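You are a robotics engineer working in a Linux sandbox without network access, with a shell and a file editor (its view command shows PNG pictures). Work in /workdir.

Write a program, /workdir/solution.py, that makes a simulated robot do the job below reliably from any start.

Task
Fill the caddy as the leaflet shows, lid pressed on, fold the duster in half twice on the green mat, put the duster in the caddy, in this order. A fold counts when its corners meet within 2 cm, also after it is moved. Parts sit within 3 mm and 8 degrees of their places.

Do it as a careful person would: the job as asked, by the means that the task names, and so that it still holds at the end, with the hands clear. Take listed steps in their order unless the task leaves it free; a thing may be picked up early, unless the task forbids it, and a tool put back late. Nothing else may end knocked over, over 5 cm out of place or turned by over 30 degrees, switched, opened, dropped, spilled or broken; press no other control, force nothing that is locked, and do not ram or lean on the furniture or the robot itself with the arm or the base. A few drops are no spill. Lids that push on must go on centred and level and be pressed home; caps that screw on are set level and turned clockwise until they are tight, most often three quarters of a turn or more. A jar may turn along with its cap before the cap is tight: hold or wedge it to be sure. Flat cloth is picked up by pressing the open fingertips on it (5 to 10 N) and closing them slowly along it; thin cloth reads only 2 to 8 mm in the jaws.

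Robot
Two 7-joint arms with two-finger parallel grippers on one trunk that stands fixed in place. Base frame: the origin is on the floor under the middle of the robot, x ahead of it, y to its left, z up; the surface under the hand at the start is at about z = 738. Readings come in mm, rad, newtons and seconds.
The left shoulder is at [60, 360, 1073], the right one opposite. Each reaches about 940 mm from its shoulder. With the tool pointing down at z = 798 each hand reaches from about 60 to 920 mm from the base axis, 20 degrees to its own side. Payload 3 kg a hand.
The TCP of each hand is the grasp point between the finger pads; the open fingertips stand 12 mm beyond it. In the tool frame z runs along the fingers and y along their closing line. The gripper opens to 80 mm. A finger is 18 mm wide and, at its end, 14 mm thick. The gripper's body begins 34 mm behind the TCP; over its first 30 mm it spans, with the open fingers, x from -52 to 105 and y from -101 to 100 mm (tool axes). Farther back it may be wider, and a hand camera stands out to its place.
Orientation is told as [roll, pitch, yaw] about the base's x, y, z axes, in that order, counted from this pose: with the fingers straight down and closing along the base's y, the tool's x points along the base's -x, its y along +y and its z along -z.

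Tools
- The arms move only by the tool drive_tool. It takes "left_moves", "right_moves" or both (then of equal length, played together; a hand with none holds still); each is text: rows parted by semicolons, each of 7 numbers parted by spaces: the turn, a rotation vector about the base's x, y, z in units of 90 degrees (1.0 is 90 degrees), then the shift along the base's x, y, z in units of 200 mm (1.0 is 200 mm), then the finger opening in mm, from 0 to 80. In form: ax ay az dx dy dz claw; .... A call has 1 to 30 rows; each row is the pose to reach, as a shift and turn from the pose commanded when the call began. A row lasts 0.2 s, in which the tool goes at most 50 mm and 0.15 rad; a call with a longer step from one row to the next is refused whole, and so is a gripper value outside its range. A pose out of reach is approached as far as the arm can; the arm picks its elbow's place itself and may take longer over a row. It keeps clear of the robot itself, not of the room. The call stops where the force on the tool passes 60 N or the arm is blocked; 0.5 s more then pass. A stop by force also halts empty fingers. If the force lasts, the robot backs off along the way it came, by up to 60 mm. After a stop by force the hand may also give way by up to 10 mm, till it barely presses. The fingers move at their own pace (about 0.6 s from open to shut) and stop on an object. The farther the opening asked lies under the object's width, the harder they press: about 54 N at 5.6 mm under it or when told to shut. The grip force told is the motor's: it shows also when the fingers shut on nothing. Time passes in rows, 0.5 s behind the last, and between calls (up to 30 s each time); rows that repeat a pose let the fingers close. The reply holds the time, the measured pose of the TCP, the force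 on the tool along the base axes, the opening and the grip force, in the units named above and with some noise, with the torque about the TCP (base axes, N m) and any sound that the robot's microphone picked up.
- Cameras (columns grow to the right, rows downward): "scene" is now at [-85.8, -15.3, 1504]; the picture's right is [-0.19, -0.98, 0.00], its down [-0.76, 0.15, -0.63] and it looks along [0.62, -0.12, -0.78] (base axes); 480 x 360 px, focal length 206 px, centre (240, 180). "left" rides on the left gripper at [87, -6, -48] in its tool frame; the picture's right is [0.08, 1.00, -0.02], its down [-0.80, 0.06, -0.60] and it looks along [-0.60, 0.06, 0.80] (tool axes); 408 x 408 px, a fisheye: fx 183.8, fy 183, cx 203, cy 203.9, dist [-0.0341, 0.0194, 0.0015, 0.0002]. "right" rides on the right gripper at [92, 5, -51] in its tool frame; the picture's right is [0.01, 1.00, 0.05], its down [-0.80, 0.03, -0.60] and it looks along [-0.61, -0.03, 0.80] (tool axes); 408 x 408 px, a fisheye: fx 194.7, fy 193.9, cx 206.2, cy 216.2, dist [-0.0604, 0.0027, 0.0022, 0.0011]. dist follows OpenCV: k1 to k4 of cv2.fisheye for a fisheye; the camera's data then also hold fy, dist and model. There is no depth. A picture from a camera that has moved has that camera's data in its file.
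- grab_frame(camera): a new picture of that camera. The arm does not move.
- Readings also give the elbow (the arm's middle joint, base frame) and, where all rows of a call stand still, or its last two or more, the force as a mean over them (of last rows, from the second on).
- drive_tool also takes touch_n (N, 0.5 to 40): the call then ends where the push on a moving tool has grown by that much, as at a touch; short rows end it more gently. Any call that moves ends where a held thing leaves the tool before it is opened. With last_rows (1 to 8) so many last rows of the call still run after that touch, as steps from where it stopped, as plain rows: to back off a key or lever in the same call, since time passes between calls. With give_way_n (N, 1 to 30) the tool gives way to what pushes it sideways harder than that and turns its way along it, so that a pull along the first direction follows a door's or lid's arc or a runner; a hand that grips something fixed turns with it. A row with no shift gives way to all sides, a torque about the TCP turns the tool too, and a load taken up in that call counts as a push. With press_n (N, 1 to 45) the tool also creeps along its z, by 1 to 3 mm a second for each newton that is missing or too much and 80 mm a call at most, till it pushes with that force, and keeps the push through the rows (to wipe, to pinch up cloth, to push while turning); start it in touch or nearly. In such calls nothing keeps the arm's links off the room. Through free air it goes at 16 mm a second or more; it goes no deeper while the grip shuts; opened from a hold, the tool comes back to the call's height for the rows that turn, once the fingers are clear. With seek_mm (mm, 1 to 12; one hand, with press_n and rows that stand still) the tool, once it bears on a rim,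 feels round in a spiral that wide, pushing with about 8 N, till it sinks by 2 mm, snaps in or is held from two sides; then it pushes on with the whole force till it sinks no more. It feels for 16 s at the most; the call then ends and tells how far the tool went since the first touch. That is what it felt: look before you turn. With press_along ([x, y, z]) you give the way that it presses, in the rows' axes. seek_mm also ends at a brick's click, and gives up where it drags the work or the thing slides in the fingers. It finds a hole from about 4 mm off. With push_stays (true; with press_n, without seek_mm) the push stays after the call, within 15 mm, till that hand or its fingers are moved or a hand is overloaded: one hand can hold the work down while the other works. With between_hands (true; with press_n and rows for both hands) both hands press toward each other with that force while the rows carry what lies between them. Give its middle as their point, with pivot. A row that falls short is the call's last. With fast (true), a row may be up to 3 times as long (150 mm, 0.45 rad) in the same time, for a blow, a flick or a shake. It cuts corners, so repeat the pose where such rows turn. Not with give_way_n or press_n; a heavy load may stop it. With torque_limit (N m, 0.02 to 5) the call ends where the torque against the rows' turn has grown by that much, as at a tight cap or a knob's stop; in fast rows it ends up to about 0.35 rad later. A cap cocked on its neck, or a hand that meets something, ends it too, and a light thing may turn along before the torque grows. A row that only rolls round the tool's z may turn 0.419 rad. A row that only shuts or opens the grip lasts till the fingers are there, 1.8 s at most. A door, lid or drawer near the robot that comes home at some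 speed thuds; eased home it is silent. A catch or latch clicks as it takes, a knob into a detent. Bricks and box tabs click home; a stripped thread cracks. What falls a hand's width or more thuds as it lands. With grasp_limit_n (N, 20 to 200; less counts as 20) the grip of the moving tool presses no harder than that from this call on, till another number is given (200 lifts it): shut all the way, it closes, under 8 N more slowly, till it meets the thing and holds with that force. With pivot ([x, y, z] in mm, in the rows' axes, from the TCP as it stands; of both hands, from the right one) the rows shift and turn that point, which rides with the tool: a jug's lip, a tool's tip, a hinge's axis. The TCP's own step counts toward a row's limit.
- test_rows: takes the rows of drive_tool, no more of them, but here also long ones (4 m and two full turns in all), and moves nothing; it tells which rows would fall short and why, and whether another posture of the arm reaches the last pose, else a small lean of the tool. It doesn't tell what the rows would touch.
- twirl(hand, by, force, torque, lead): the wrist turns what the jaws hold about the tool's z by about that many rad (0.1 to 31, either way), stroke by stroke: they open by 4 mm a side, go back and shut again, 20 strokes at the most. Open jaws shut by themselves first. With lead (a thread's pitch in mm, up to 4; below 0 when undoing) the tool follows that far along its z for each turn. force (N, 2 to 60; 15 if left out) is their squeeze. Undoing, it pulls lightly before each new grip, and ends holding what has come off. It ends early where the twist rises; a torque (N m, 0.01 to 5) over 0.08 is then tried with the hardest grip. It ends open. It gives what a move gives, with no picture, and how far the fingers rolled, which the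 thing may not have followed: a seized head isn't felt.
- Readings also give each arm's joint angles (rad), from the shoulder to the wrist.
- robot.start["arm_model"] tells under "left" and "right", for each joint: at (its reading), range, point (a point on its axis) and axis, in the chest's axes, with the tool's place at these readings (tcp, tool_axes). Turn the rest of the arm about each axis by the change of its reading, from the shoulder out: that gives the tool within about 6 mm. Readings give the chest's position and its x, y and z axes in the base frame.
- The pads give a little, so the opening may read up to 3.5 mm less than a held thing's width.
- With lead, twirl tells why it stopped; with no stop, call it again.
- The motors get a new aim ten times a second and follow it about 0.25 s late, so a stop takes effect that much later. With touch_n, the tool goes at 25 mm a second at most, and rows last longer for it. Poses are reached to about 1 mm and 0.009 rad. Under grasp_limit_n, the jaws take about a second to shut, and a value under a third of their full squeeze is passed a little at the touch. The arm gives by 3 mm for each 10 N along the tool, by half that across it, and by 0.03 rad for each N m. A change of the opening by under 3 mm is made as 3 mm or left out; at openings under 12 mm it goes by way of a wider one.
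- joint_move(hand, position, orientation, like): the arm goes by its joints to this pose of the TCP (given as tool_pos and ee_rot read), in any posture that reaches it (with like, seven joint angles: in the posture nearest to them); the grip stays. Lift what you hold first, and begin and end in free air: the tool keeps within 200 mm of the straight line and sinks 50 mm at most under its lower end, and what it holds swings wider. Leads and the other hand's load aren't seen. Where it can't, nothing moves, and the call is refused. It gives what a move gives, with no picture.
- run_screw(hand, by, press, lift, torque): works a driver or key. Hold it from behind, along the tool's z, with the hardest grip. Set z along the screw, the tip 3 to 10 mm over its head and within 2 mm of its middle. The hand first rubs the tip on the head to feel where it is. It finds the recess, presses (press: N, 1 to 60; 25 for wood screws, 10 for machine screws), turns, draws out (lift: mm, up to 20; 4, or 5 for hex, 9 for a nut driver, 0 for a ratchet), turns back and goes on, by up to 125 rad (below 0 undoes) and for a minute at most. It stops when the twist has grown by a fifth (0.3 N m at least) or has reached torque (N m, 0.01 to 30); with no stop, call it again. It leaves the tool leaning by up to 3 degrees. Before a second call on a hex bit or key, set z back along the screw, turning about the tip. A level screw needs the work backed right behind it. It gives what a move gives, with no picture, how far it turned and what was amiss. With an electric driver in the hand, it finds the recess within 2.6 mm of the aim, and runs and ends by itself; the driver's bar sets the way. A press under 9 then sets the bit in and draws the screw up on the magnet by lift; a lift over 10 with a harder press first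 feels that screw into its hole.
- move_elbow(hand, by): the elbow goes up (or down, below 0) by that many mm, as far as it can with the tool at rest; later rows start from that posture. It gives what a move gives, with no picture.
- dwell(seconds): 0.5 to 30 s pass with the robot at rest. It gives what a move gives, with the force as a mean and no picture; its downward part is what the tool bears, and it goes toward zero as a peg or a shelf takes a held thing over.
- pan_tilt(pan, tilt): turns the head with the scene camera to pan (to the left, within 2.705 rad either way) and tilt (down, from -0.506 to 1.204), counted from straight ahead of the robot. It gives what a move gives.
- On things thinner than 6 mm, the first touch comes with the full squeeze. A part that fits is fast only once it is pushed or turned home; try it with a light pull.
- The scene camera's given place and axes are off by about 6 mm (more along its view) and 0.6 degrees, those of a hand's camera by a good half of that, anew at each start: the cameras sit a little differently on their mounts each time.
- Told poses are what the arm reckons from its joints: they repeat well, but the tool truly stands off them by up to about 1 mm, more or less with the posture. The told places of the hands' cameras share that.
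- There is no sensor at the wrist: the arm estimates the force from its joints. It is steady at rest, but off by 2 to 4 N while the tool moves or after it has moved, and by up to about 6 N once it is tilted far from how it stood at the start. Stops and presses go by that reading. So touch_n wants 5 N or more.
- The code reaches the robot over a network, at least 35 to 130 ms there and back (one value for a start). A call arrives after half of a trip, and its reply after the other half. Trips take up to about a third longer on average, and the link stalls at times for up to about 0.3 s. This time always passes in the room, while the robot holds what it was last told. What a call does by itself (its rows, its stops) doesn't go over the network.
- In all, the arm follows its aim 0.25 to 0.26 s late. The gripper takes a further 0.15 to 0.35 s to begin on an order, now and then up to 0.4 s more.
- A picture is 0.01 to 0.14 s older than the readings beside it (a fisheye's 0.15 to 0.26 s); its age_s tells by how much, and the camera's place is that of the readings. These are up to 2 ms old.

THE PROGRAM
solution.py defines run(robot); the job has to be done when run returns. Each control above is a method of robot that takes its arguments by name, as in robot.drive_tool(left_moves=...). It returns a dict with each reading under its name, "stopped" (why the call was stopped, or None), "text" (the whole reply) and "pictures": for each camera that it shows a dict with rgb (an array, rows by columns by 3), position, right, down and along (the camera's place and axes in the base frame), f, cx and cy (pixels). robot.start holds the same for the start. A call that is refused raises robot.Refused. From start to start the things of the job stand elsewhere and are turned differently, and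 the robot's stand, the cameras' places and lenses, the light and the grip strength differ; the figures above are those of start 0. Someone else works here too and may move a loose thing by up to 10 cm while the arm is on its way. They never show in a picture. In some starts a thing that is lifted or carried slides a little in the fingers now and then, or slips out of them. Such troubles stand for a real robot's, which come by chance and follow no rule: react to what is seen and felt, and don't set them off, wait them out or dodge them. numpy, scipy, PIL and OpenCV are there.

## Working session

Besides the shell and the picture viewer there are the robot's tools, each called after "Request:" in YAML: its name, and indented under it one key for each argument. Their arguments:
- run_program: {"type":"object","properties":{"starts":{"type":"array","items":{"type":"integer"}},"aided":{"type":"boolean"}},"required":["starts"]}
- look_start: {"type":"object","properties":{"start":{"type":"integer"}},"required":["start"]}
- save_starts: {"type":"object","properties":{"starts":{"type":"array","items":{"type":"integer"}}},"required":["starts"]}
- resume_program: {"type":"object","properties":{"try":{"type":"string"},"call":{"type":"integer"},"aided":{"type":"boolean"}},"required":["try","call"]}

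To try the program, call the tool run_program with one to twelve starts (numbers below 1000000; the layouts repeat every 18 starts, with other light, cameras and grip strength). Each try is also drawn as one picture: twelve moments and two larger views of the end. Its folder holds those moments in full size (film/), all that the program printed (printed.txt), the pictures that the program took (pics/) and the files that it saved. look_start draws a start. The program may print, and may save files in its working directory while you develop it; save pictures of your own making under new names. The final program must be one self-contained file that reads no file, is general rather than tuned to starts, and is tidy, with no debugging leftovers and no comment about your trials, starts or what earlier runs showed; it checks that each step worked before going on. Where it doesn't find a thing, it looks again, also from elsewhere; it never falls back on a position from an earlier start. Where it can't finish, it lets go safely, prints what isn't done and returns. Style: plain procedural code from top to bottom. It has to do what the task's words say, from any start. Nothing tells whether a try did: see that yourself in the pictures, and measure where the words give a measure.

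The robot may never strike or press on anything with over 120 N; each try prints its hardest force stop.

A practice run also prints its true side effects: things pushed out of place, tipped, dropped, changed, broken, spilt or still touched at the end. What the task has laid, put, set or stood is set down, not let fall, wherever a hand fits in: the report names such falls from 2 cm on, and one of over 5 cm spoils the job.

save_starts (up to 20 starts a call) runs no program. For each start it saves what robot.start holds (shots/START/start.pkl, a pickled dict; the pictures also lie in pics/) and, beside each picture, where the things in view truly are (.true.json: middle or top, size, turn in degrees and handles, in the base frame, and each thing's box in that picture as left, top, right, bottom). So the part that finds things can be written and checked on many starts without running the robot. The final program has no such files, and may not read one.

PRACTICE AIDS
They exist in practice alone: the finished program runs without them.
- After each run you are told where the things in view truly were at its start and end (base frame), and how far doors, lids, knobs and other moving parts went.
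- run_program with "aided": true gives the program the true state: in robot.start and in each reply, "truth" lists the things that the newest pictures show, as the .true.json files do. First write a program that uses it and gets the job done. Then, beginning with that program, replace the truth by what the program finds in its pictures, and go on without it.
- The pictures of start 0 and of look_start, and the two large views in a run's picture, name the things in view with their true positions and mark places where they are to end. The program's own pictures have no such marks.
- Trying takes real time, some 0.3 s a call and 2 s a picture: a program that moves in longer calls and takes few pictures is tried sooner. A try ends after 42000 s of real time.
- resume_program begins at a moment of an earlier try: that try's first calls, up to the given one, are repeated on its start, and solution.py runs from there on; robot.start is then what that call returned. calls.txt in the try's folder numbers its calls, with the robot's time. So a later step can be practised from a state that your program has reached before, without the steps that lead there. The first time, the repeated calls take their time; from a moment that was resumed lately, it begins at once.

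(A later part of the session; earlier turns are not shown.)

Request:
run_program:
  starts: [2000,2001,2002,2003,2004,2005,2010,2011,2012,2013,2014,2015]

```text
start 2000: the program ran to its end; ended at 1067 s after 595 calls; force stops 0; side effects: none; picture: runs/122_start2000/film.png
truly, at the start (base frame, mm): wax tin middle [842.0, 411.0, 758.0], turned -158.0 degrees; wax brush middle [590.0, 329.0, 747.0], turned -174.0 degrees; tin lid middle [625.0, 63.0, 744.0], turned 73.0 degrees; duster middle [459.0, 223.0, 757.0], its own corners [[517.0, 317.0, 741.0], [543.0, 257.0, 745.0], [449.0, 238.0, 789.0], [349.0, 249.0, 739.0]], 22% lying open; green mat top [725.0, 42.0, 738.0], turned -75.0 degrees; caddy top [698.0, -294.0, 744.0], turned -78.0 degrees; caddy middle [664.0, -301.0, 753.0], turned -78.0 degrees
truly, at the end (base frame, mm): wax tin middle [552.0, -285.0, 769.0], turned -155.0 degrees; wax brush middle [575.0, -379.0, 800.0], turned 48.0 degrees; tin lid middle [552.0, -285.0, 787.0], turned 77.0 degrees; duster middle [698.0, -303.0, 748.0], its own corners [[626.0, -253.0, 759.0], [625.0, -249.0, 749.0], [624.0, -248.0, 747.0], [621.0, -246.0, 745.0]], 26% lying open; green mat top [725.0, 42.0, 738.0], turned -75.0 degrees; caddy top [698.0, -295.0, 744.0], turned -77.0 degrees; ladder rung middle [659.0, -528.0, 842.0], turned -75.0 degrees; ladder rung middle [716.0, -513.0, 842.0], turned -75.0 degrees; ladder rung middle [773.0, -498.0, 842.0], turned -75.0 degrees; caddy middle [664.0, -303.0, 753.0], turned -77.0 degrees; rung stand middle [716.0, -513.0, 753.0], turned 15.0 degrees
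The caddy is filled and the folded duster lies in it.

start 2001: the program ran to its end; ended at 1045 s after 534 calls; force stops 0; side effects: none; picture: runs/122_start2001/film.png
truly, at the start (base frame, mm): wax tin middle [849.0, 59.0, 763.0], turned 62.0 degrees; wax brush middle [763.0, 132.0, 752.0], turned 160.0 degrees; tin lid middle [697.0, -115.0, 748.0], turned 44.0 degrees; duster middle [610.0, 118.0, 758.0], its own corners [[712.0, 151.0, 743.0], [697.0, 80.0, 765.0], [496.0, 85.0, 743.0], [575.0, 209.0, 743.0]], 26% lying open; green mat top [758.0, -185.0, 742.0], turned -101.0 degrees; caddy top [640.0, -460.0, 748.0], turned -103.0 degrees; caddy middle [603.0, -451.0, 758.0], turned -103.0 degrees; ladder rung middle [561.0, -687.0, 847.0], turned -72.0 degrees; ladder rung middle [448.0, -668.0, 839.0], turned -101.0 degrees; ladder rung middle [504.0, -706.0, 847.0], turned -72.0 degrees; waxing caddy leaflet middle [939.0, -279.0, 884.0], turned -98.0 degrees
truly, at the end (base frame, mm): wax tin middle [505.0, -382.0, 776.0], turned 107.0 degrees; wax brush middle [481.0, -486.0, 810.0], turned 29.0 degrees; tin lid middle [505.0, -382.0, 796.0], turned 40.0 degrees; duster middle [645.0, -466.0, 751.0], its own corners [[596.0, -388.0, 755.0], [598.0, -384.0, 752.0], [600.0, -384.0, 751.0], [597.0, -380.0, 749.0]], 26% lying open; green mat top [758.0, -185.0, 742.0], turned -101.0 degrees; caddy top [645.0, -462.0, 748.0], turned -103.0 degrees; ladder rung middle [448.0, -668.0, 839.0], turned -101.0 degrees; caddy middle [607.0, -454.0, 758.0], turned -103.0 degrees; ladder rung middle [561.0, -687.0, 847.0], turned -72.0 degrees; ladder rung middle [504.0, -706.0, 847.0], turned -72.0 degrees
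The caddy is filled and the folded duster lies in it.

start 2002: the program ran to its end; ended at 1007 s after 539 calls; force stops 0; side effects: none; picture: runs/122_start2002/film.png
truly, at the start (base frame, mm): wax tin middle [678.0, -187.0, 757.0], turned 179.0 degrees; wax brush middle [609.0, 47.0, 746.0], turned 157.0 degrees; tin lid middle [693.0, -3.0, 742.0], turned -31.0 degrees; duster middle [422.0, -33.0, 752.0], its own corners [[473.0, 18.0, 737.0], [527.0, -35.0, 750.0], [360.0, -32.0, 737.0], [348.0, 37.0, 737.0]], 25% lying open; green mat top [592.0, -269.0, 736.0], turned -104.0 degrees; caddy top [427.0, -528.0, 742.0], turned -84.0 degrees; caddy middle [389.0, -532.0, 752.0], turned -84.0 degrees; waxing caddy leaflet middle [817.0, -337.0, 863.0], turned -104.0 degrees
truly, at the end (base frame, mm): wax tin middle [274.0, -497.0, 770.0], turned -162.0 degrees; wax brush middle [284.0, -601.0, 803.0], turned -123.0 degrees; tin lid middle [274.0, -497.0, 789.0], turned -55.0 degrees; duster middle [432.0, -531.0, 745.0], its own corners [[359.0, -474.0, 745.0], [359.0, -474.0, 743.0], [359.0, -480.0, 748.0], [363.0, -473.0, 747.0]], 26% lying open; green mat top [592.0, -269.0, 736.0], turned -104.0 degrees; caddy top [428.0, -529.0, 742.0], turned -84.0 degrees; caddy middle [391.0, -532.0, 752.0], turned -84.0 degrees
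The caddy is filled and the folded duster lies in it.

start 2003: the program ran to its end; ended at 808 s after 450 calls; force stops 0; side effects: none; picture: runs/122_start2003/film.png
truly, at the start (base frame, mm): wax tin middle [673.0, 106.0, 755.0], turned 174.0 degrees; wax brush middle [559.0, 245.0, 743.0], turned -154.0 degrees; tin lid middle [783.0, 326.0, 740.0], turned 39.0 degrees; duster middle [474.0, 114.0, 750.0], its own corners [[538.0, 211.0, 735.0], [567.0, 152.0, 756.0], [413.0, 39.0, 735.0], [387.0, 166.0, 735.0]], 26% lying open; green mat top [782.0, 21.0, 734.0], turned -56.0 degrees; caddy top [898.0, -287.0, 740.0], turned -54.0 degrees; caddy middle [868.0, -309.0, 749.0], turned -54.0 degrees
truly, at the end (base frame, mm): wax tin middle [751.0, -339.0, 767.0], turned -166.0 degrees; wax brush middle [812.0, -422.0, 800.0], turned 52.0 degrees; tin lid middle [751.0, -339.0, 786.0], turned 122.0 degrees; duster middle [897.0, -284.0, 745.0], its own corners [[905.0, -192.0, 747.0], [912.0, -190.0, 746.0], [907.0, -187.0, 743.0], [917.0, -187.0, 741.0]], 26% lying open; green mat top [782.0, 21.0, 734.0], turned -56.0 degrees; caddy top [898.0, -287.0, 740.0], turned -53.0 degrees
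The caddy is filled and the folded duster lies in it.

start 2004: the program ran to its end; ended at 1265 s after 719 calls; force stops 0; side effects: none; picture: runs/122_start2004/film.png
truly, at the start (base frame, mm): wax tin middle [706.0, 62.0, 757.0], turned -147.0 degrees; wax brush middle [740.0, 178.0, 746.0], turned 3.0 degrees; tin lid middle [887.0, 116.0, 742.0], turned -8.0 degrees; duster middle [587.0, 98.0, 753.0], its own corners [[691.0, 126.0, 737.0], [692.0, 27.0, 737.0], [520.0, 129.0, 760.0], [506.0, 218.0, 739.0]], 31% lying open; green mat top [771.0, -138.0, 736.0], turned -96.0 degrees; caddy top [646.0, -425.0, 743.0], turned -79.0 degrees; caddy middle [611.0, -432.0, 752.0], turned -79.0 degrees; waxing caddy leaflet middle [921.0, -266.0, 868.0], turned -94.0 degrees
truly, at the end (base frame, mm): wax tin middle [496.0, -408.0, 769.0], turned -137.0 degrees; wax brush middle [514.0, -506.0, 801.0], turned -12.0 degrees; tin lid middle [496.0, -408.0, 787.0], turned 7.0 degrees; duster middle [647.0, -430.0, 746.0], its own corners [[574.0, -382.0, 749.0], [571.0, -374.0, 747.0], [572.0, -375.0, 745.0], [572.0, -375.0, 743.0]], 26% lying open; green mat top [771.0, -138.0, 736.0], turned -96.0 degrees; caddy top [646.0, -426.0, 743.0], turned -79.0 degrees; ladder rung middle [513.0, -650.0, 836.0], turned -96.0 degrees; ladder rung middle [569.0, -656.0, 836.0], turned -96.0 degrees; caddy middle [611.0, -432.0, 752.0], turned -79.0 degrees; ladder rung middle [625.0, -661.0, 836.0], turned -96.0 degrees; rung stand middle [569.0, -656.0, 751.0], turned -6.0 degrees
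Attempt 1 to close tin failed: the lid was not found.
The caddy is filled and the folded duster lies in it.

start 2005: the program ran to its end; ended at 921 s after 514 calls; force stops 0; side effects: none; picture: runs/122_start2005/film.png
truly, at the start (base frame, mm): wax tin middle [528.0, 79.0, 754.0], turned 141.0 degrees; wax brush middle [574.0, 293.0, 744.0], turned 172.0 degrees; tin lid middle [811.0, 321.0, 740.0], turned 24.0 degrees; duster middle [414.0, 208.0, 752.0], its own corners [[457.0, 262.0, 736.0], [508.0, 205.0, 748.0], [330.0, 180.0, 736.0], [374.0, 290.0, 736.0]], 22% lying open; green mat top [635.0, -18.0, 735.0], turned -89.0 degrees; caddy top [571.0, -303.0, 741.0], turned -83.0 degrees; caddy middle [536.0, -307.0, 749.0], turned -83.0 degrees; waxing caddy leaflet middle [806.0, -32.0, 860.0], turned -94.0 degrees; ladder rung middle [548.0, -553.0, 838.0], turned -89.0 degrees
truly, at the end (base frame, mm): wax tin middle [428.0, -278.0, 766.0], turned 134.0 degrees; wax brush middle [439.0, -376.0, 798.0], turned 16.0 degrees; tin lid middle [428.0, -278.0, 784.0], turned 99.0 degrees; duster middle [582.0, -310.0, 746.0], its own corners [[517.0, -254.0, 753.0], [514.0, -253.0, 753.0], [507.0, -250.0, 754.0], [509.0, -254.0, 745.0]], 26% lying open; green mat top [635.0, -18.0, 735.0], turned -89.0 degrees; caddy top [574.0, -307.0, 741.0], turned -84.0 degrees; ladder rung middle [490.0, -554.0, 838.0], turned -89.0 degrees; ladder rung middle [432.0, -555.0, 838.0], turned -89.0 degrees; ladder rung middle [548.0, -553.0, 838.0], turned -89.0 degrees; caddy middle [539.0, -311.0, 749.0], turned -84.0 degrees; rung stand middle [490.0, -554.0, 749.0], turned 1.0 degrees
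The caddy is filled and the folded duster lies in it.

start 2010: the program ran to its end; ended at 965 s after 548 calls; force stops 0; side effects: none; picture: runs/122_start2010/film.png
truly, at the start (base frame, mm): wax tin middle [888.0, 204.0, 760.0], turned 60.0 degrees; wax brush middle [621.0, 274.0, 750.0], turned 11.0 degrees; tin lid middle [775.0, 309.0, 746.0], turned 46.0 degrees; duster middle [476.0, 214.0, 761.0], its own corners [[521.0, 299.0, 745.0], [576.0, 223.0, 747.0], [407.0, 204.0, 741.0], [427.0, 289.0, 741.0]], 23% lying open; green mat top [694.0, -35.0, 741.0], turned -88.0 degrees; caddy top [596.0, -336.0, 746.0], turned -93.0 degrees; caddy middle [560.0, -334.0, 755.0], turned -93.0 degrees; waxing caddy leaflet middle [856.0, -145.0, 869.0], turned -95.0 degrees
truly, at the end (base frame, mm): wax tin middle [459.0, -285.0, 772.0], turned 53.0 degrees; wax brush middle [455.0, -381.0, 803.0], turned 17.0 degrees; tin lid middle [459.0, -285.0, 790.0], turned 121.0 degrees; duster middle [599.0, -337.0, 751.0], its own corners [[536.0, -270.0, 753.0], [535.0, -269.0, 751.0], [535.0, -269.0, 749.0], [536.0, -268.0, 747.0]], 25% lying open; green mat top [694.0, -35.0, 741.0], turned -88.0 degrees; caddy top [598.0, -335.0, 746.0], turned -93.0 degrees; ladder rung middle [500.0, -577.0, 850.0], turned -88.0 degrees; ladder rung middle [562.0, -575.0, 850.0], turned -88.0 degrees; ladder rung middle [624.0, -572.0, 850.0], turned -88.0 degrees; caddy middle [563.0, -333.0, 755.0], turned -93.0 degrees; rung stand middle [562.0, -575.0, 756.0], turned 2.0 degrees
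Attempt 1 to seat tin failed: the tin was not found.
The caddy is filled and the folded duster lies in it.

start 2011: the program ran to its end; ended at 689 s after 496 calls; force stops 0; side effects: duster on the floor; picture: runs/122_start2011/film.png
truly, at the start (base frame, mm): wax tin middle [543.0, -93.0, 765.0], turned -13.0 degrees; wax brush middle [731.0, 134.0, 754.0], turned 161.0 degrees; tin lid middle [926.0, 189.0, 751.0], turned -145.0 degrees; duster middle [568.0, 167.0, 764.0], its own corners [[636.0, 223.0, 746.0], [651.0, 135.0, 749.0], [543.0, 186.0, 793.0], [555.0, 267.0, 746.0]], 21% lying open; green mat top [733.0, -182.0, 745.0], turned -100.0 degrees; caddy top [588.0, -450.0, 751.0], turned -93.0 degrees; caddy middle [553.0, -448.0, 760.0], turned -93.0 degrees
truly, at the end (base frame, mm): wax tin middle [453.0, -398.0, 776.0], turned -15.0 degrees; wax brush middle [448.0, -496.0, 807.0], turned 27.0 degrees; tin lid middle [453.0, -398.0, 794.0], turned -151.0 degrees; duster middle [410.0, 185.0, 12.0], its own corners [[482.0, 95.0, 4.0], [526.0, 201.0, 15.0], [266.0, 166.0, 30.0], [431.0, 87.0, 4.0]], 30% lying open; green mat top [733.0, -182.0, 745.0], turned -100.0 degrees; caddy top [590.0, -450.0, 751.0], turned -93.0 degrees; waxing caddy leaflet middle [935.0, -249.0, 883.0], turned -97.0 degrees
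Attempt 1 to fold once failed: a hand did not get to its place.
Attempt 2 to fold once failed: a hand did not get to its place.
Attempt 3 to fold once failed: a hand did not get to its place.
Attempt 4 to fold once failed: a hand did not get to its place.
Attempt 5 to fold once failed: a hand did not get to its place.
Attempt 6 to fold once failed: a hand did not get to its place.
Stopped: a hand did not get to its place. Not done: fold the duster in half, fold it in half again, put the duster in the caddy.

start 2012: the program ran to its end; ended at 912 s after 518 calls; force stops 0; side effects: none; picture: runs/122_start2012/film.png
truly, at the start (base frame, mm): wax tin middle [853.0, 136.0, 765.0], turned -134.0 degrees; wax brush middle [661.0, 111.0, 755.0], turned -1.0 degrees; tin lid middle [748.0, 190.0, 751.0], turned 10.0 degrees; duster middle [523.0, 129.0, 766.0], its own corners [[612.0, 175.0, 747.0], [607.0, 85.0, 757.0], [452.0, 141.0, 747.0], [495.0, 217.0, 747.0]], 21% lying open; green mat top [669.0, -206.0, 746.0], turned -100.0 degrees; caddy top [514.0, -472.0, 752.0], turned -96.0 degrees; waxing caddy leaflet middle [809.0, -162.0, 881.0], turned -92.0 degrees; caddy middle [480.0, -468.0, 760.0], turned -96.0 degrees; ladder rung middle [488.0, -717.0, 855.0], turned -100.0 degrees
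truly, at the end (base frame, mm): wax tin middle [383.0, -415.0, 776.0], turned -107.0 degrees; wax brush middle [371.0, -509.0, 807.0], turned 6.0 degrees; tin lid middle [383.0, -415.0, 794.0], turned 36.0 degrees; duster middle [516.0, -475.0, 755.0], its own corners [[460.0, -402.0, 754.0], [461.0, -401.0, 752.0], [457.0, -411.0, 757.0], [459.0, -403.0, 755.0]], 26% lying open; green mat top [669.0, -206.0, 746.0], turned -100.0 degrees; caddy top [514.0, -472.0, 752.0], turned -96.0 degrees; caddy middle [480.0, -468.0, 760.0], turned -96.0 degrees; ladder rung middle [428.0, -707.0, 855.0], turned -100.0 degrees; ladder rung middle [367.0, -696.0, 855.0], turned -100.0 degrees; ladder rung middle [488.0, -717.0, 855.0], turned -100.0 degrees
The caddy is filled and the folded duster lies in it.

start 2013: the program ran to its end; ended at 849 s after 472 calls; force stops 0; side effects: none; picture: runs/122_start2013/film.png
truly, at the start (base frame, mm): wax tin middle [682.0, 60.0, 761.0], turned 41.0 degrees; wax brush middle [565.0, 227.0, 750.0], turned -157.0 degrees; tin lid middle [772.0, 384.0, 746.0], turned -57.0 degrees; duster middle [459.0, 109.0, 756.0], its own corners [[508.0, 204.0, 742.0], [549.0, 133.0, 751.0], [396.0, 77.0, 742.0], [348.0, 111.0, 742.0]], 25% lying open; green mat top [781.0, -5.0, 741.0], turned -58.0 degrees; caddy top [856.0, -287.0, 747.0], turned -41.0 degrees; caddy middle [832.0, -314.0, 756.0], turned -41.0 degrees; waxing caddy leaflet middle [938.0, 57.0, 865.0], turned -58.0 degrees
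truly, at the end (base frame, mm): wax tin middle [730.0, -368.0, 773.0], turned 77.0 degrees; wax brush middle [807.0, -434.0, 805.0], turned 52.0 degrees; tin lid middle [730.0, -368.0, 792.0], turned 29.0 degrees; duster middle [862.0, -284.0, 752.0], its own corners [[771.0, -295.0, 754.0], [769.0, -295.0, 752.0], [767.0, -286.0, 749.0], [767.0, -286.0, 748.0]], 26% lying open; green mat top [781.0, -5.0, 741.0], turned -58.0 degrees; caddy top [858.0, -287.0, 747.0], turned -40.0 degrees
The caddy is filled and the folded duster lies in it.

start 2014: the program crashed; ended at 135 s after 91 calls; force stops 0; side effects: none; picture: runs/122_start2014/film.png
truly, at the start (base frame, mm): wax tin middle [648.0, -63.0, 757.0], turned 142.0 degrees; wax brush middle [678.0, 169.0, 746.0], turned 164.0 degrees; tin lid middle [698.0, 20.0, 742.0], turned 146.0 degrees; duster middle [543.0, 117.0, 754.0], its own corners [[642.0, 167.0, 738.0], [638.0, 95.0, 751.0], [471.0, 103.0, 737.0], [520.0, 213.0, 737.0]], 24% lying open; green mat top [698.0, -147.0, 736.0], turned -97.0 degrees; caddy top [574.0, -455.0, 742.0], turned -106.0 degrees; caddy middle [538.0, -444.0, 752.0], turned -106.0 degrees; ladder rung middle [495.0, -675.0, 835.0], turned -85.0 degrees; ladder rung middle [439.0, -681.0, 835.0], turned -85.0 degrees; waxing caddy leaflet middle [910.0, -160.0, 861.0], turned -97.0 degrees; ladder rung middle [383.0, -686.0, 835.0], turned -85.0 degrees
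truly, at the end (base frame, mm): wax tin middle [488.0, -365.0, 781.0], turned 109.0 degrees; wax brush middle [678.0, 169.0, 746.0], turned 164.0 degrees; tin lid middle [698.0, 20.0, 742.0], turned 146.0 degrees; duster middle [543.0, 117.0, 754.0], its own corners [[642.0, 167.0, 738.0], [638.0, 95.0, 751.0], [471.0, 103.0, 737.0], [520.0, 213.0, 737.0]], 24% lying open; green mat top [698.0, -147.0, 736.0], turned -97.0 degrees; caddy top [592.0, -460.0, 742.0], turned -112.0 degrees; caddy middle [557.0, -446.0, 752.0], turned -112.0 degrees; ladder rung middle [495.0, -675.0, 835.0], turned -85.0 degrees; ladder rung middle [439.0, -681.0, 835.0], turned -85.0 degrees; rung stand middle [439.0, -681.0, 750.0], turned 5.0 degrees; ladder rung middle [383.0, -686.0, 835.0], turned -85.0 degrees; waxing caddy leaflet middle [910.0, -160.0, 861.0], turned -97.0 degrees
Attempt 1 to seat tin failed: the tin does not stand in its recess.
Traceback (most recent call last):
  File "solution.py", line 1573, in persist
    return step()
  File "solution.py", line 890, in seat_tin
    raise Setback("the tin does not stand in its recess")
<run_path>.Setback: the tin does not stand in its recess

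During handling of the above exception, another exception occurred:

Traceback (most recent call last):
  File "solution.py", line 1590, in run
    persist(step, attempts)
    ~~~~~~~^^^^^^^^^^^^^^^^
  File "solution.py", line 1576, in persist
    empty_hands()
    ~~~~~~~~~~~^^
  File "solution.py", line 1552, in empty_hands
    way = (above(middle, height), bench(150, 0, height), bench(0, 0, 25))
                                  ~~~~~^^^^^^^^^^^^^^^^
  File "solution.py", line 1058, in bench
    return above(job.edge + ahead * heading(job.ahead) + left * heading(job.ahead + 90), height)
                 ^^^^^^^^
AttributeError: 'types.SimpleNamespace' object has no attribute 'edge'

start 2015: the program ran to its end; ended at 952 s after 531 calls; force stops 0; side effects: none; picture: runs/122_start2015/film.png
truly, at the start (base frame, mm): wax tin middle [659.0, 151.0, 763.0], turned -3.0 degrees; wax brush middle [672.0, 280.0, 753.0], turned 14.0 degrees; tin lid middle [737.0, 314.0, 749.0], turned -15.0 degrees; duster middle [529.0, 208.0, 762.0], its own corners [[579.0, 247.0, 745.0], [627.0, 206.0, 759.0], [449.0, 179.0, 745.0], [446.0, 217.0, 745.0]], 24% lying open; green mat top [760.0, -25.0, 744.0], turned -85.0 degrees; caddy top [681.0, -349.0, 750.0], turned -101.0 degrees; caddy middle [647.0, -342.0, 758.0], turned -101.0 degrees
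truly, at the end (base frame, mm): wax tin middle [555.0, -284.0, 774.0], turned -1.0 degrees; wax brush middle [539.0, -378.0, 805.0], turned 17.0 degrees; tin lid middle [555.0, -284.0, 792.0], turned -13.0 degrees; duster middle [681.0, -354.0, 754.0], its own corners [[631.0, -283.0, 758.0], [631.0, -276.0, 755.0], [634.0, -277.0, 753.0], [635.0, -271.0, 752.0]], 26% lying open; green mat top [760.0, -25.0, 744.0], turned -85.0 degrees; caddy top [682.0, -350.0, 750.0], turned -100.0 degrees; ladder rung middle [599.0, -575.0, 843.0], turned -85.0 degrees; ladder rung middle [654.0, -570.0, 843.0], turned -85.0 degrees; ladder rung middle [710.0, -566.0, 843.0], turned -85.0 degrees; caddy middle [648.0, -344.0, 758.0], turned -100.0 degrees; rung stand middle [654.0, -570.0, 758.0], turned 5.0 degrees
The caddy is filled and the folded duster lies in it.
```

```bash
cd /workdir && ls runs/122_start2014 runs/122_start2011 && cat runs/122_start2014/printed.txt | tail -30 && echo ---- && cat runs/122_start2011/printed.txt | tail -30 && wc -l src/*.py
```

```text
runs/122_start2011:
calls.txt
film
film.png
pics
printed.txt
solution.py

runs/122_start2014:
calls.txt
film
film.png
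pics
printed.txt
solution.py
Attempt 1 to seat tin failed: the tin does not stand in its recess.
Traceback (most recent call last):
  File "solution.py", line 1573, in persist
    return step()
  File "solution.py", line 890, in seat_tin
    raise Setback("the tin does not stand in its recess")
<run_path>.Setback: the tin does not stand in its recess

During handling of the above exception, another exception occurred:

Traceback (most recent call last):
  File "solution.py", line 1590, in run
    persist(step, attempts)
    ~~~~~~~^^^^^^^^^^^^^^^^
  File "solution.py", line 1576, in persist
    empty_hands()
    ~~~~~~~~~~~^^
  File "solution.py", line 1552, in empty_hands
    way = (above(middle, height), bench(150, 0, height), bench(0, 0, 25))
                                  ~~~~~^^^^^^^^^^^^^^^^
  File "solution.py", line 1058, in bench
    return above(job.edge + ahead * heading(job.ahead) + left * heading(job.ahead + 90), height)
                 ^^^^^^^^
AttributeError: 'types.SimpleNamespace' object has no attribute 'edge'
----
Attempt 1 to fold once failed: a hand did not get to its place.
Attempt 2 to fold once failed: a hand did not get to its place.
Attempt 3 to fold once failed: a hand did not get to its place.
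Attempt 4 to fold once failed: a hand did not get to its place.
Attempt 5 to fold once failed: a hand did not get to its place.
Attempt 6 to fold once failed: a hand did not get to its place.
Stopped: a hand did not get to its place. Not done: fold the duster in half, fold it in half again, put the duster in the caddy.
   45 src/a_head.py
  184 src/b_motion.py
  112 src/c_vision.py
  254 src/d_survey.py
  446 src/e_parts.py
  328 src/f_cloth.py
  207 src/f_fold.py
   53 src/g_main.py
 1629 total
```

```bash
cd /workdir && cat src/a_head.py src/b_motion.py
```

```text
"""Fill the waxing caddy, fold the duster in half twice and lay it in the caddy.

Lengths are in mm, angles in degrees and places in the base frame.
"""
from contextlib import suppress
from itertools import product
from types import SimpleNamespace

import cv2
import numpy as np
from scipy import ndimage
from scipy.optimize import least_squares
from scipy.spatial.transform import Rotation

HANDS = ("left", "right")
SIDE = {"left": 1, "right": -1}
SHOULDER = {hand: np.array([60.0, 360.0 * SIDE[hand], 1073.0]) for hand in HANDS}
TOOL_DOWN = np.diag([-1.0, 1.0, -1.0])
UP = np.array([0.0, 0.0, 1.0])
TIP = 12.0  # fingertips beyond the TCP
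CAMERA = np.array([90.0, 0.0, -50.0])  # about where a hand camera sits, in tool axes
CAMERA_AXIS = np.array([-0.6, 0.0, 0.8])  # and about where it looks
BETWEEN_HANDS = (520.0, -60.0)  # a place that both hands reach with ease
PINCH = 44.0  # finger opening from which cloth is pinched up
OVERHANG = 22.0  # how far folded cloth juts over the table's edge to be taken by its faces
MIDDLE = 180.0  # how far behind the table's edge the middle of the duster lies while it is worked on
CELL = 3.0  # mesh of the map of the work place
TALL = 290.0  # height assumed for bulky things that are no part of the job

# Usual sizes of the things; the true ones differ by a factor that is measured.
RADIUS = {"tin": 26.3, "lid": 27.0, "label": 19.2, "recess": 27.0, "hole": 7.6}
HEIGHT = {"tin": 39.0, "lid": 11.0, "closed tin": 43.0, "brush": 20.0, "duster": 45.0,
          "block": 20.0, "wall": 29.0, "tray": 5.5, "recess": 11.3, "hole": 2.0}
CADDY_SIZE = (280.0, 210.0)
IN_CADDY = {"recess": (-105.0, 43.0), "hole": (-105.0, -54.2), "tray": (35.0, 0.0)}  # ahead, to the left
BRUSH_LENGTH, HANDLE_LENGTH = 118.7, 74.0
DUSTER = 290.0

job = SimpleNamespace()  # the robot, its last readings and what has been found


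class Setback(Exception):
    """An attempt at a step went wrong."""


# ---------------------------------------------------------------- geometry

def unit(vector):
    return vector / max(np.linalg.norm(vector), 1e-9)


def heading(angle):
    """The level unit vector at this bearing."""
    return np.array([np.cos(np.radians(angle)), np.sin(np.radians(angle)), 0.0])


def bearing(vector):
    return np.degrees(np.arctan2(vector[1], vector[0]))


def wrap(angle):
    return (angle + 180.0) % 360.0 - 180.0


def apart(a, b):
    """Level distance of two places."""
    return float(np.hypot(a[0] - b[0], a[1] - b[1]))


def above(place, height):
    """The point at this height over the mat."""
    return np.array([place[0], place[1], job.table + height])


def turned(axis, angle):
    return Rotation.from_rotvec(np.radians(angle) * unit(axis)).as_matrix()


def facing(yaw, pitch=0.0, roll=0.0):
    """Tool axes; the hand camera looks along yaw, and a positive pitch raises it."""
    return Rotation.from_euler("xyz", [roll, pitch, yaw], degrees=True).as_matrix() @ TOOL_DOWN


def tilt_and_yaw(hand, point, axes):
    """Split tool axes into a level rotation vector and a yaw within the wrist's range."""
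    swing = np.cross(-UP, axes[:, 2])
    tilt = unit(swing) * np.arctan2(np.linalg.norm(swing), -axes[2, 2])
    yaw = bearing(Rotation.from_rotvec(-tilt).apply(-axes[:, 0]))
    middle = bearing(point - SHOULDER[hand]) - 45 * SIDE[hand]
    return tilt, middle + wrap(yaw - middle)


def wrist_twist(hand, point, axes):
    """How far the last joint stands from the middle of its range."""
    middle = bearing(point - SHOULDER[hand]) - 45 * SIDE[hand]
    return tilt_and_yaw(hand, point, axes)[1] - middle


def easy_way_round(hand, point, yaw, turn=0.0):
    """Upright tool axes at this yaw or opposite, whichever leaves the wrist more room for a turn."""
    return min(facing(yaw), facing(yaw + 180), key=lambda axes: abs(wrist_twist(hand, point, axes) + turn / 2))


def reach_left(hand, point, axes):
    """Reach to spare at this pose; below zero the arm can't take it."""
    to_wrist = point - 207 * axes[:, 2] - SHOULDER[hand]
    along = to_wrist @ axes[:, 2]
    stretch = np.hypot(along, np.linalg.norm(to_wrist - along * axes[:, 2]) - 88)
    return min(720 - stretch, (stretch - 140) / 3, 2 * (155 - abs(wrist_twist(hand, point, axes))))


def leaning_out(point, axes):
    """A pose of the right hand at a point, leaning away from the shoulder as little as its reach allows."""
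    leans = [turned(np.cross(point - SHOULDER["right"], UP), lean) @ axes for lean in range(0, 52, 4)]
    return point, next((axes for axes in leans if reach_left("right", point, axes) > 12), leans[-1])


# ---------------------------------------------------------------- motion

def position(hand):
    return np.array(job.readings[hand + "_tool_pos"], float)


def tool_axes(hand):
    return Rotation.from_euler("xyz", job.readings[hand + "_ee_rot"]).as_matrix() @ TOOL_DOWN


def opening(hand):
    return float(job.readings[hand + "_grip_width"])


def row_texts(poses):
    """{hand: [(point, axes, grip), ...]} in the form that drive_tool takes."""
    texts = {}
    for hand, rows in poses.items():
        lines, last = [], np.zeros(3)
        for point, axes, grip in rows:
            turn = Rotation.from_matrix(axes @ tool_axes(hand).T).as_rotvec()
            last = turn if np.linalg.norm(turn - last) < np.pi else turn - 2 * np.pi * unit(turn)
            numbers = [*last / (np.pi / 2), *(point - position(hand)) / 200, grip]
            lines.append(" ".join(f"{number:.5f}" for number in numbers))
        texts[hand + "_moves"] = "; ".join(lines)
    return texts


def drive(poses, **options):
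    """Play {hand: [(point, axes, grip), ...]}, one pose a row; tell why it stopped early."""
    for first in range(0, len(next(iter(poses.values()))), 30):
        part = {hand: rows[first:first + 30] for hand, rows in poses.items()}
        job.readings.update(job.robot.drive_tool(**row_texts(part), **options))
        job.grip.update({hand: rows[-1][2] for hand, rows in part.items()})
        if job.readings["stopped"] or any(apart(position(hand), rows[-1][0]) > 8 for hand, rows in part.items()):
            break
    return job.readings["stopped"]


def rows_through(stops, step=35.0, grip=None):
    """Rows along straight lines from the present poses through stops, each {hand: (point, axes)}."""
    poses = {hand: [] for hand in stops[0]}
    last = {hand: (position(hand), *tilt_and_yaw(hand, position(hand), tool_axes(hand))) for hand in poses}
    for stop in stops:
        goal = {hand: (point, *tilt_and_yaw(hand, point, axes)) for hand, (point, axes) in stop.items()}
        count = 1
        for hand in poses:
            way, tilt, yaw = (np.linalg.norm(new - old) for new, old in zip(goal[hand], last[hand]))
            count = max(count, int(np.ceil(max(way / step, (tilt + np.radians(yaw)) / 0.125))))
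        for hand in poses:
            for share in np.arange(1, count + 1) / count:
                point, tilt, yaw = (old + share * (new - old) for new, old in zip(goal[hand], last[hand]))
                axes = Rotation.from_rotvec(tilt).as_matrix() @ facing(yaw)
                poses[hand].append((point, axes, job.grip[hand] if grip is None else grip))
        last = goal
    return poses


def move(*stops, step=35.0, hold=0, grip=None, **options):
    poses = rows_through(stops, step, grip)
    return drive({hand: rows + rows[-1:] * hold for hand, rows in poses.items()}, **options)


def arrive(*stops, **options):
    """Move through the stops, and make sure that the hands got to the last one."""
    def miss():
        return max(np.linalg.norm(position(hand) - point) for hand, (point, _) in stops[-1].items())

    stopped = move(*stops, **options)
    if not stopped and miss() > 5:
        stopped = move(stops[-1], **options)
    if stopped or miss() > 10:
        raise Setback(stopped or "a hand did not get to its place")


def in_reach(*stops):
    """Whether the arms can follow the way through these stops."""
    poses = {hand: rows[::-(1 + len(rows) // 30)][::-1] for hand, rows in rows_through(stops).items()}
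    return "fall short" not in job.robot.test_rows(**row_texts(poses))["text"]


def go(hand, point, axes=None, **options):
    return move({hand: (point, tool_axes(hand) if axes is None else axes)}, **options)


def go_exactly(hand, point, axes):
    """Go to a pose and take out what is left of the error."""
    stopped = go(hand, point, axes, hold=1, step=25)
    if not stopped and np.linalg.norm(position(hand) - point) > 0.4:
        stopped = go(hand, point, axes, hold=1)
    return stopped


def shift(hands, offset, **options):
    return move({hand: (position(hand) + offset, tool_axes(hand)) for hand in hands}, **options)


def work_fingers(hands, grips, **options):
    """Stand still while the fingers go through these openings."""
    return drive({hand: [(position(hand), tool_axes(hand), grip) for grip in grips] for hand in hands}, **options)


def touch_down(hand, depth, push=6):
    """Lower the tool until it bears on something; tell whether it did."""
    return bool(go(hand, position(hand) - depth * UP, step=max(3.0, depth / 29), touch_n=push))


def press_down(hand, push):
    """Push slowly on what lies under the tool until it bears this force; tell whether it did."""
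    return bool(go(hand, position(hand) - (8 + 0.7 * push) * UP, step=1.5, touch_n=push))
```

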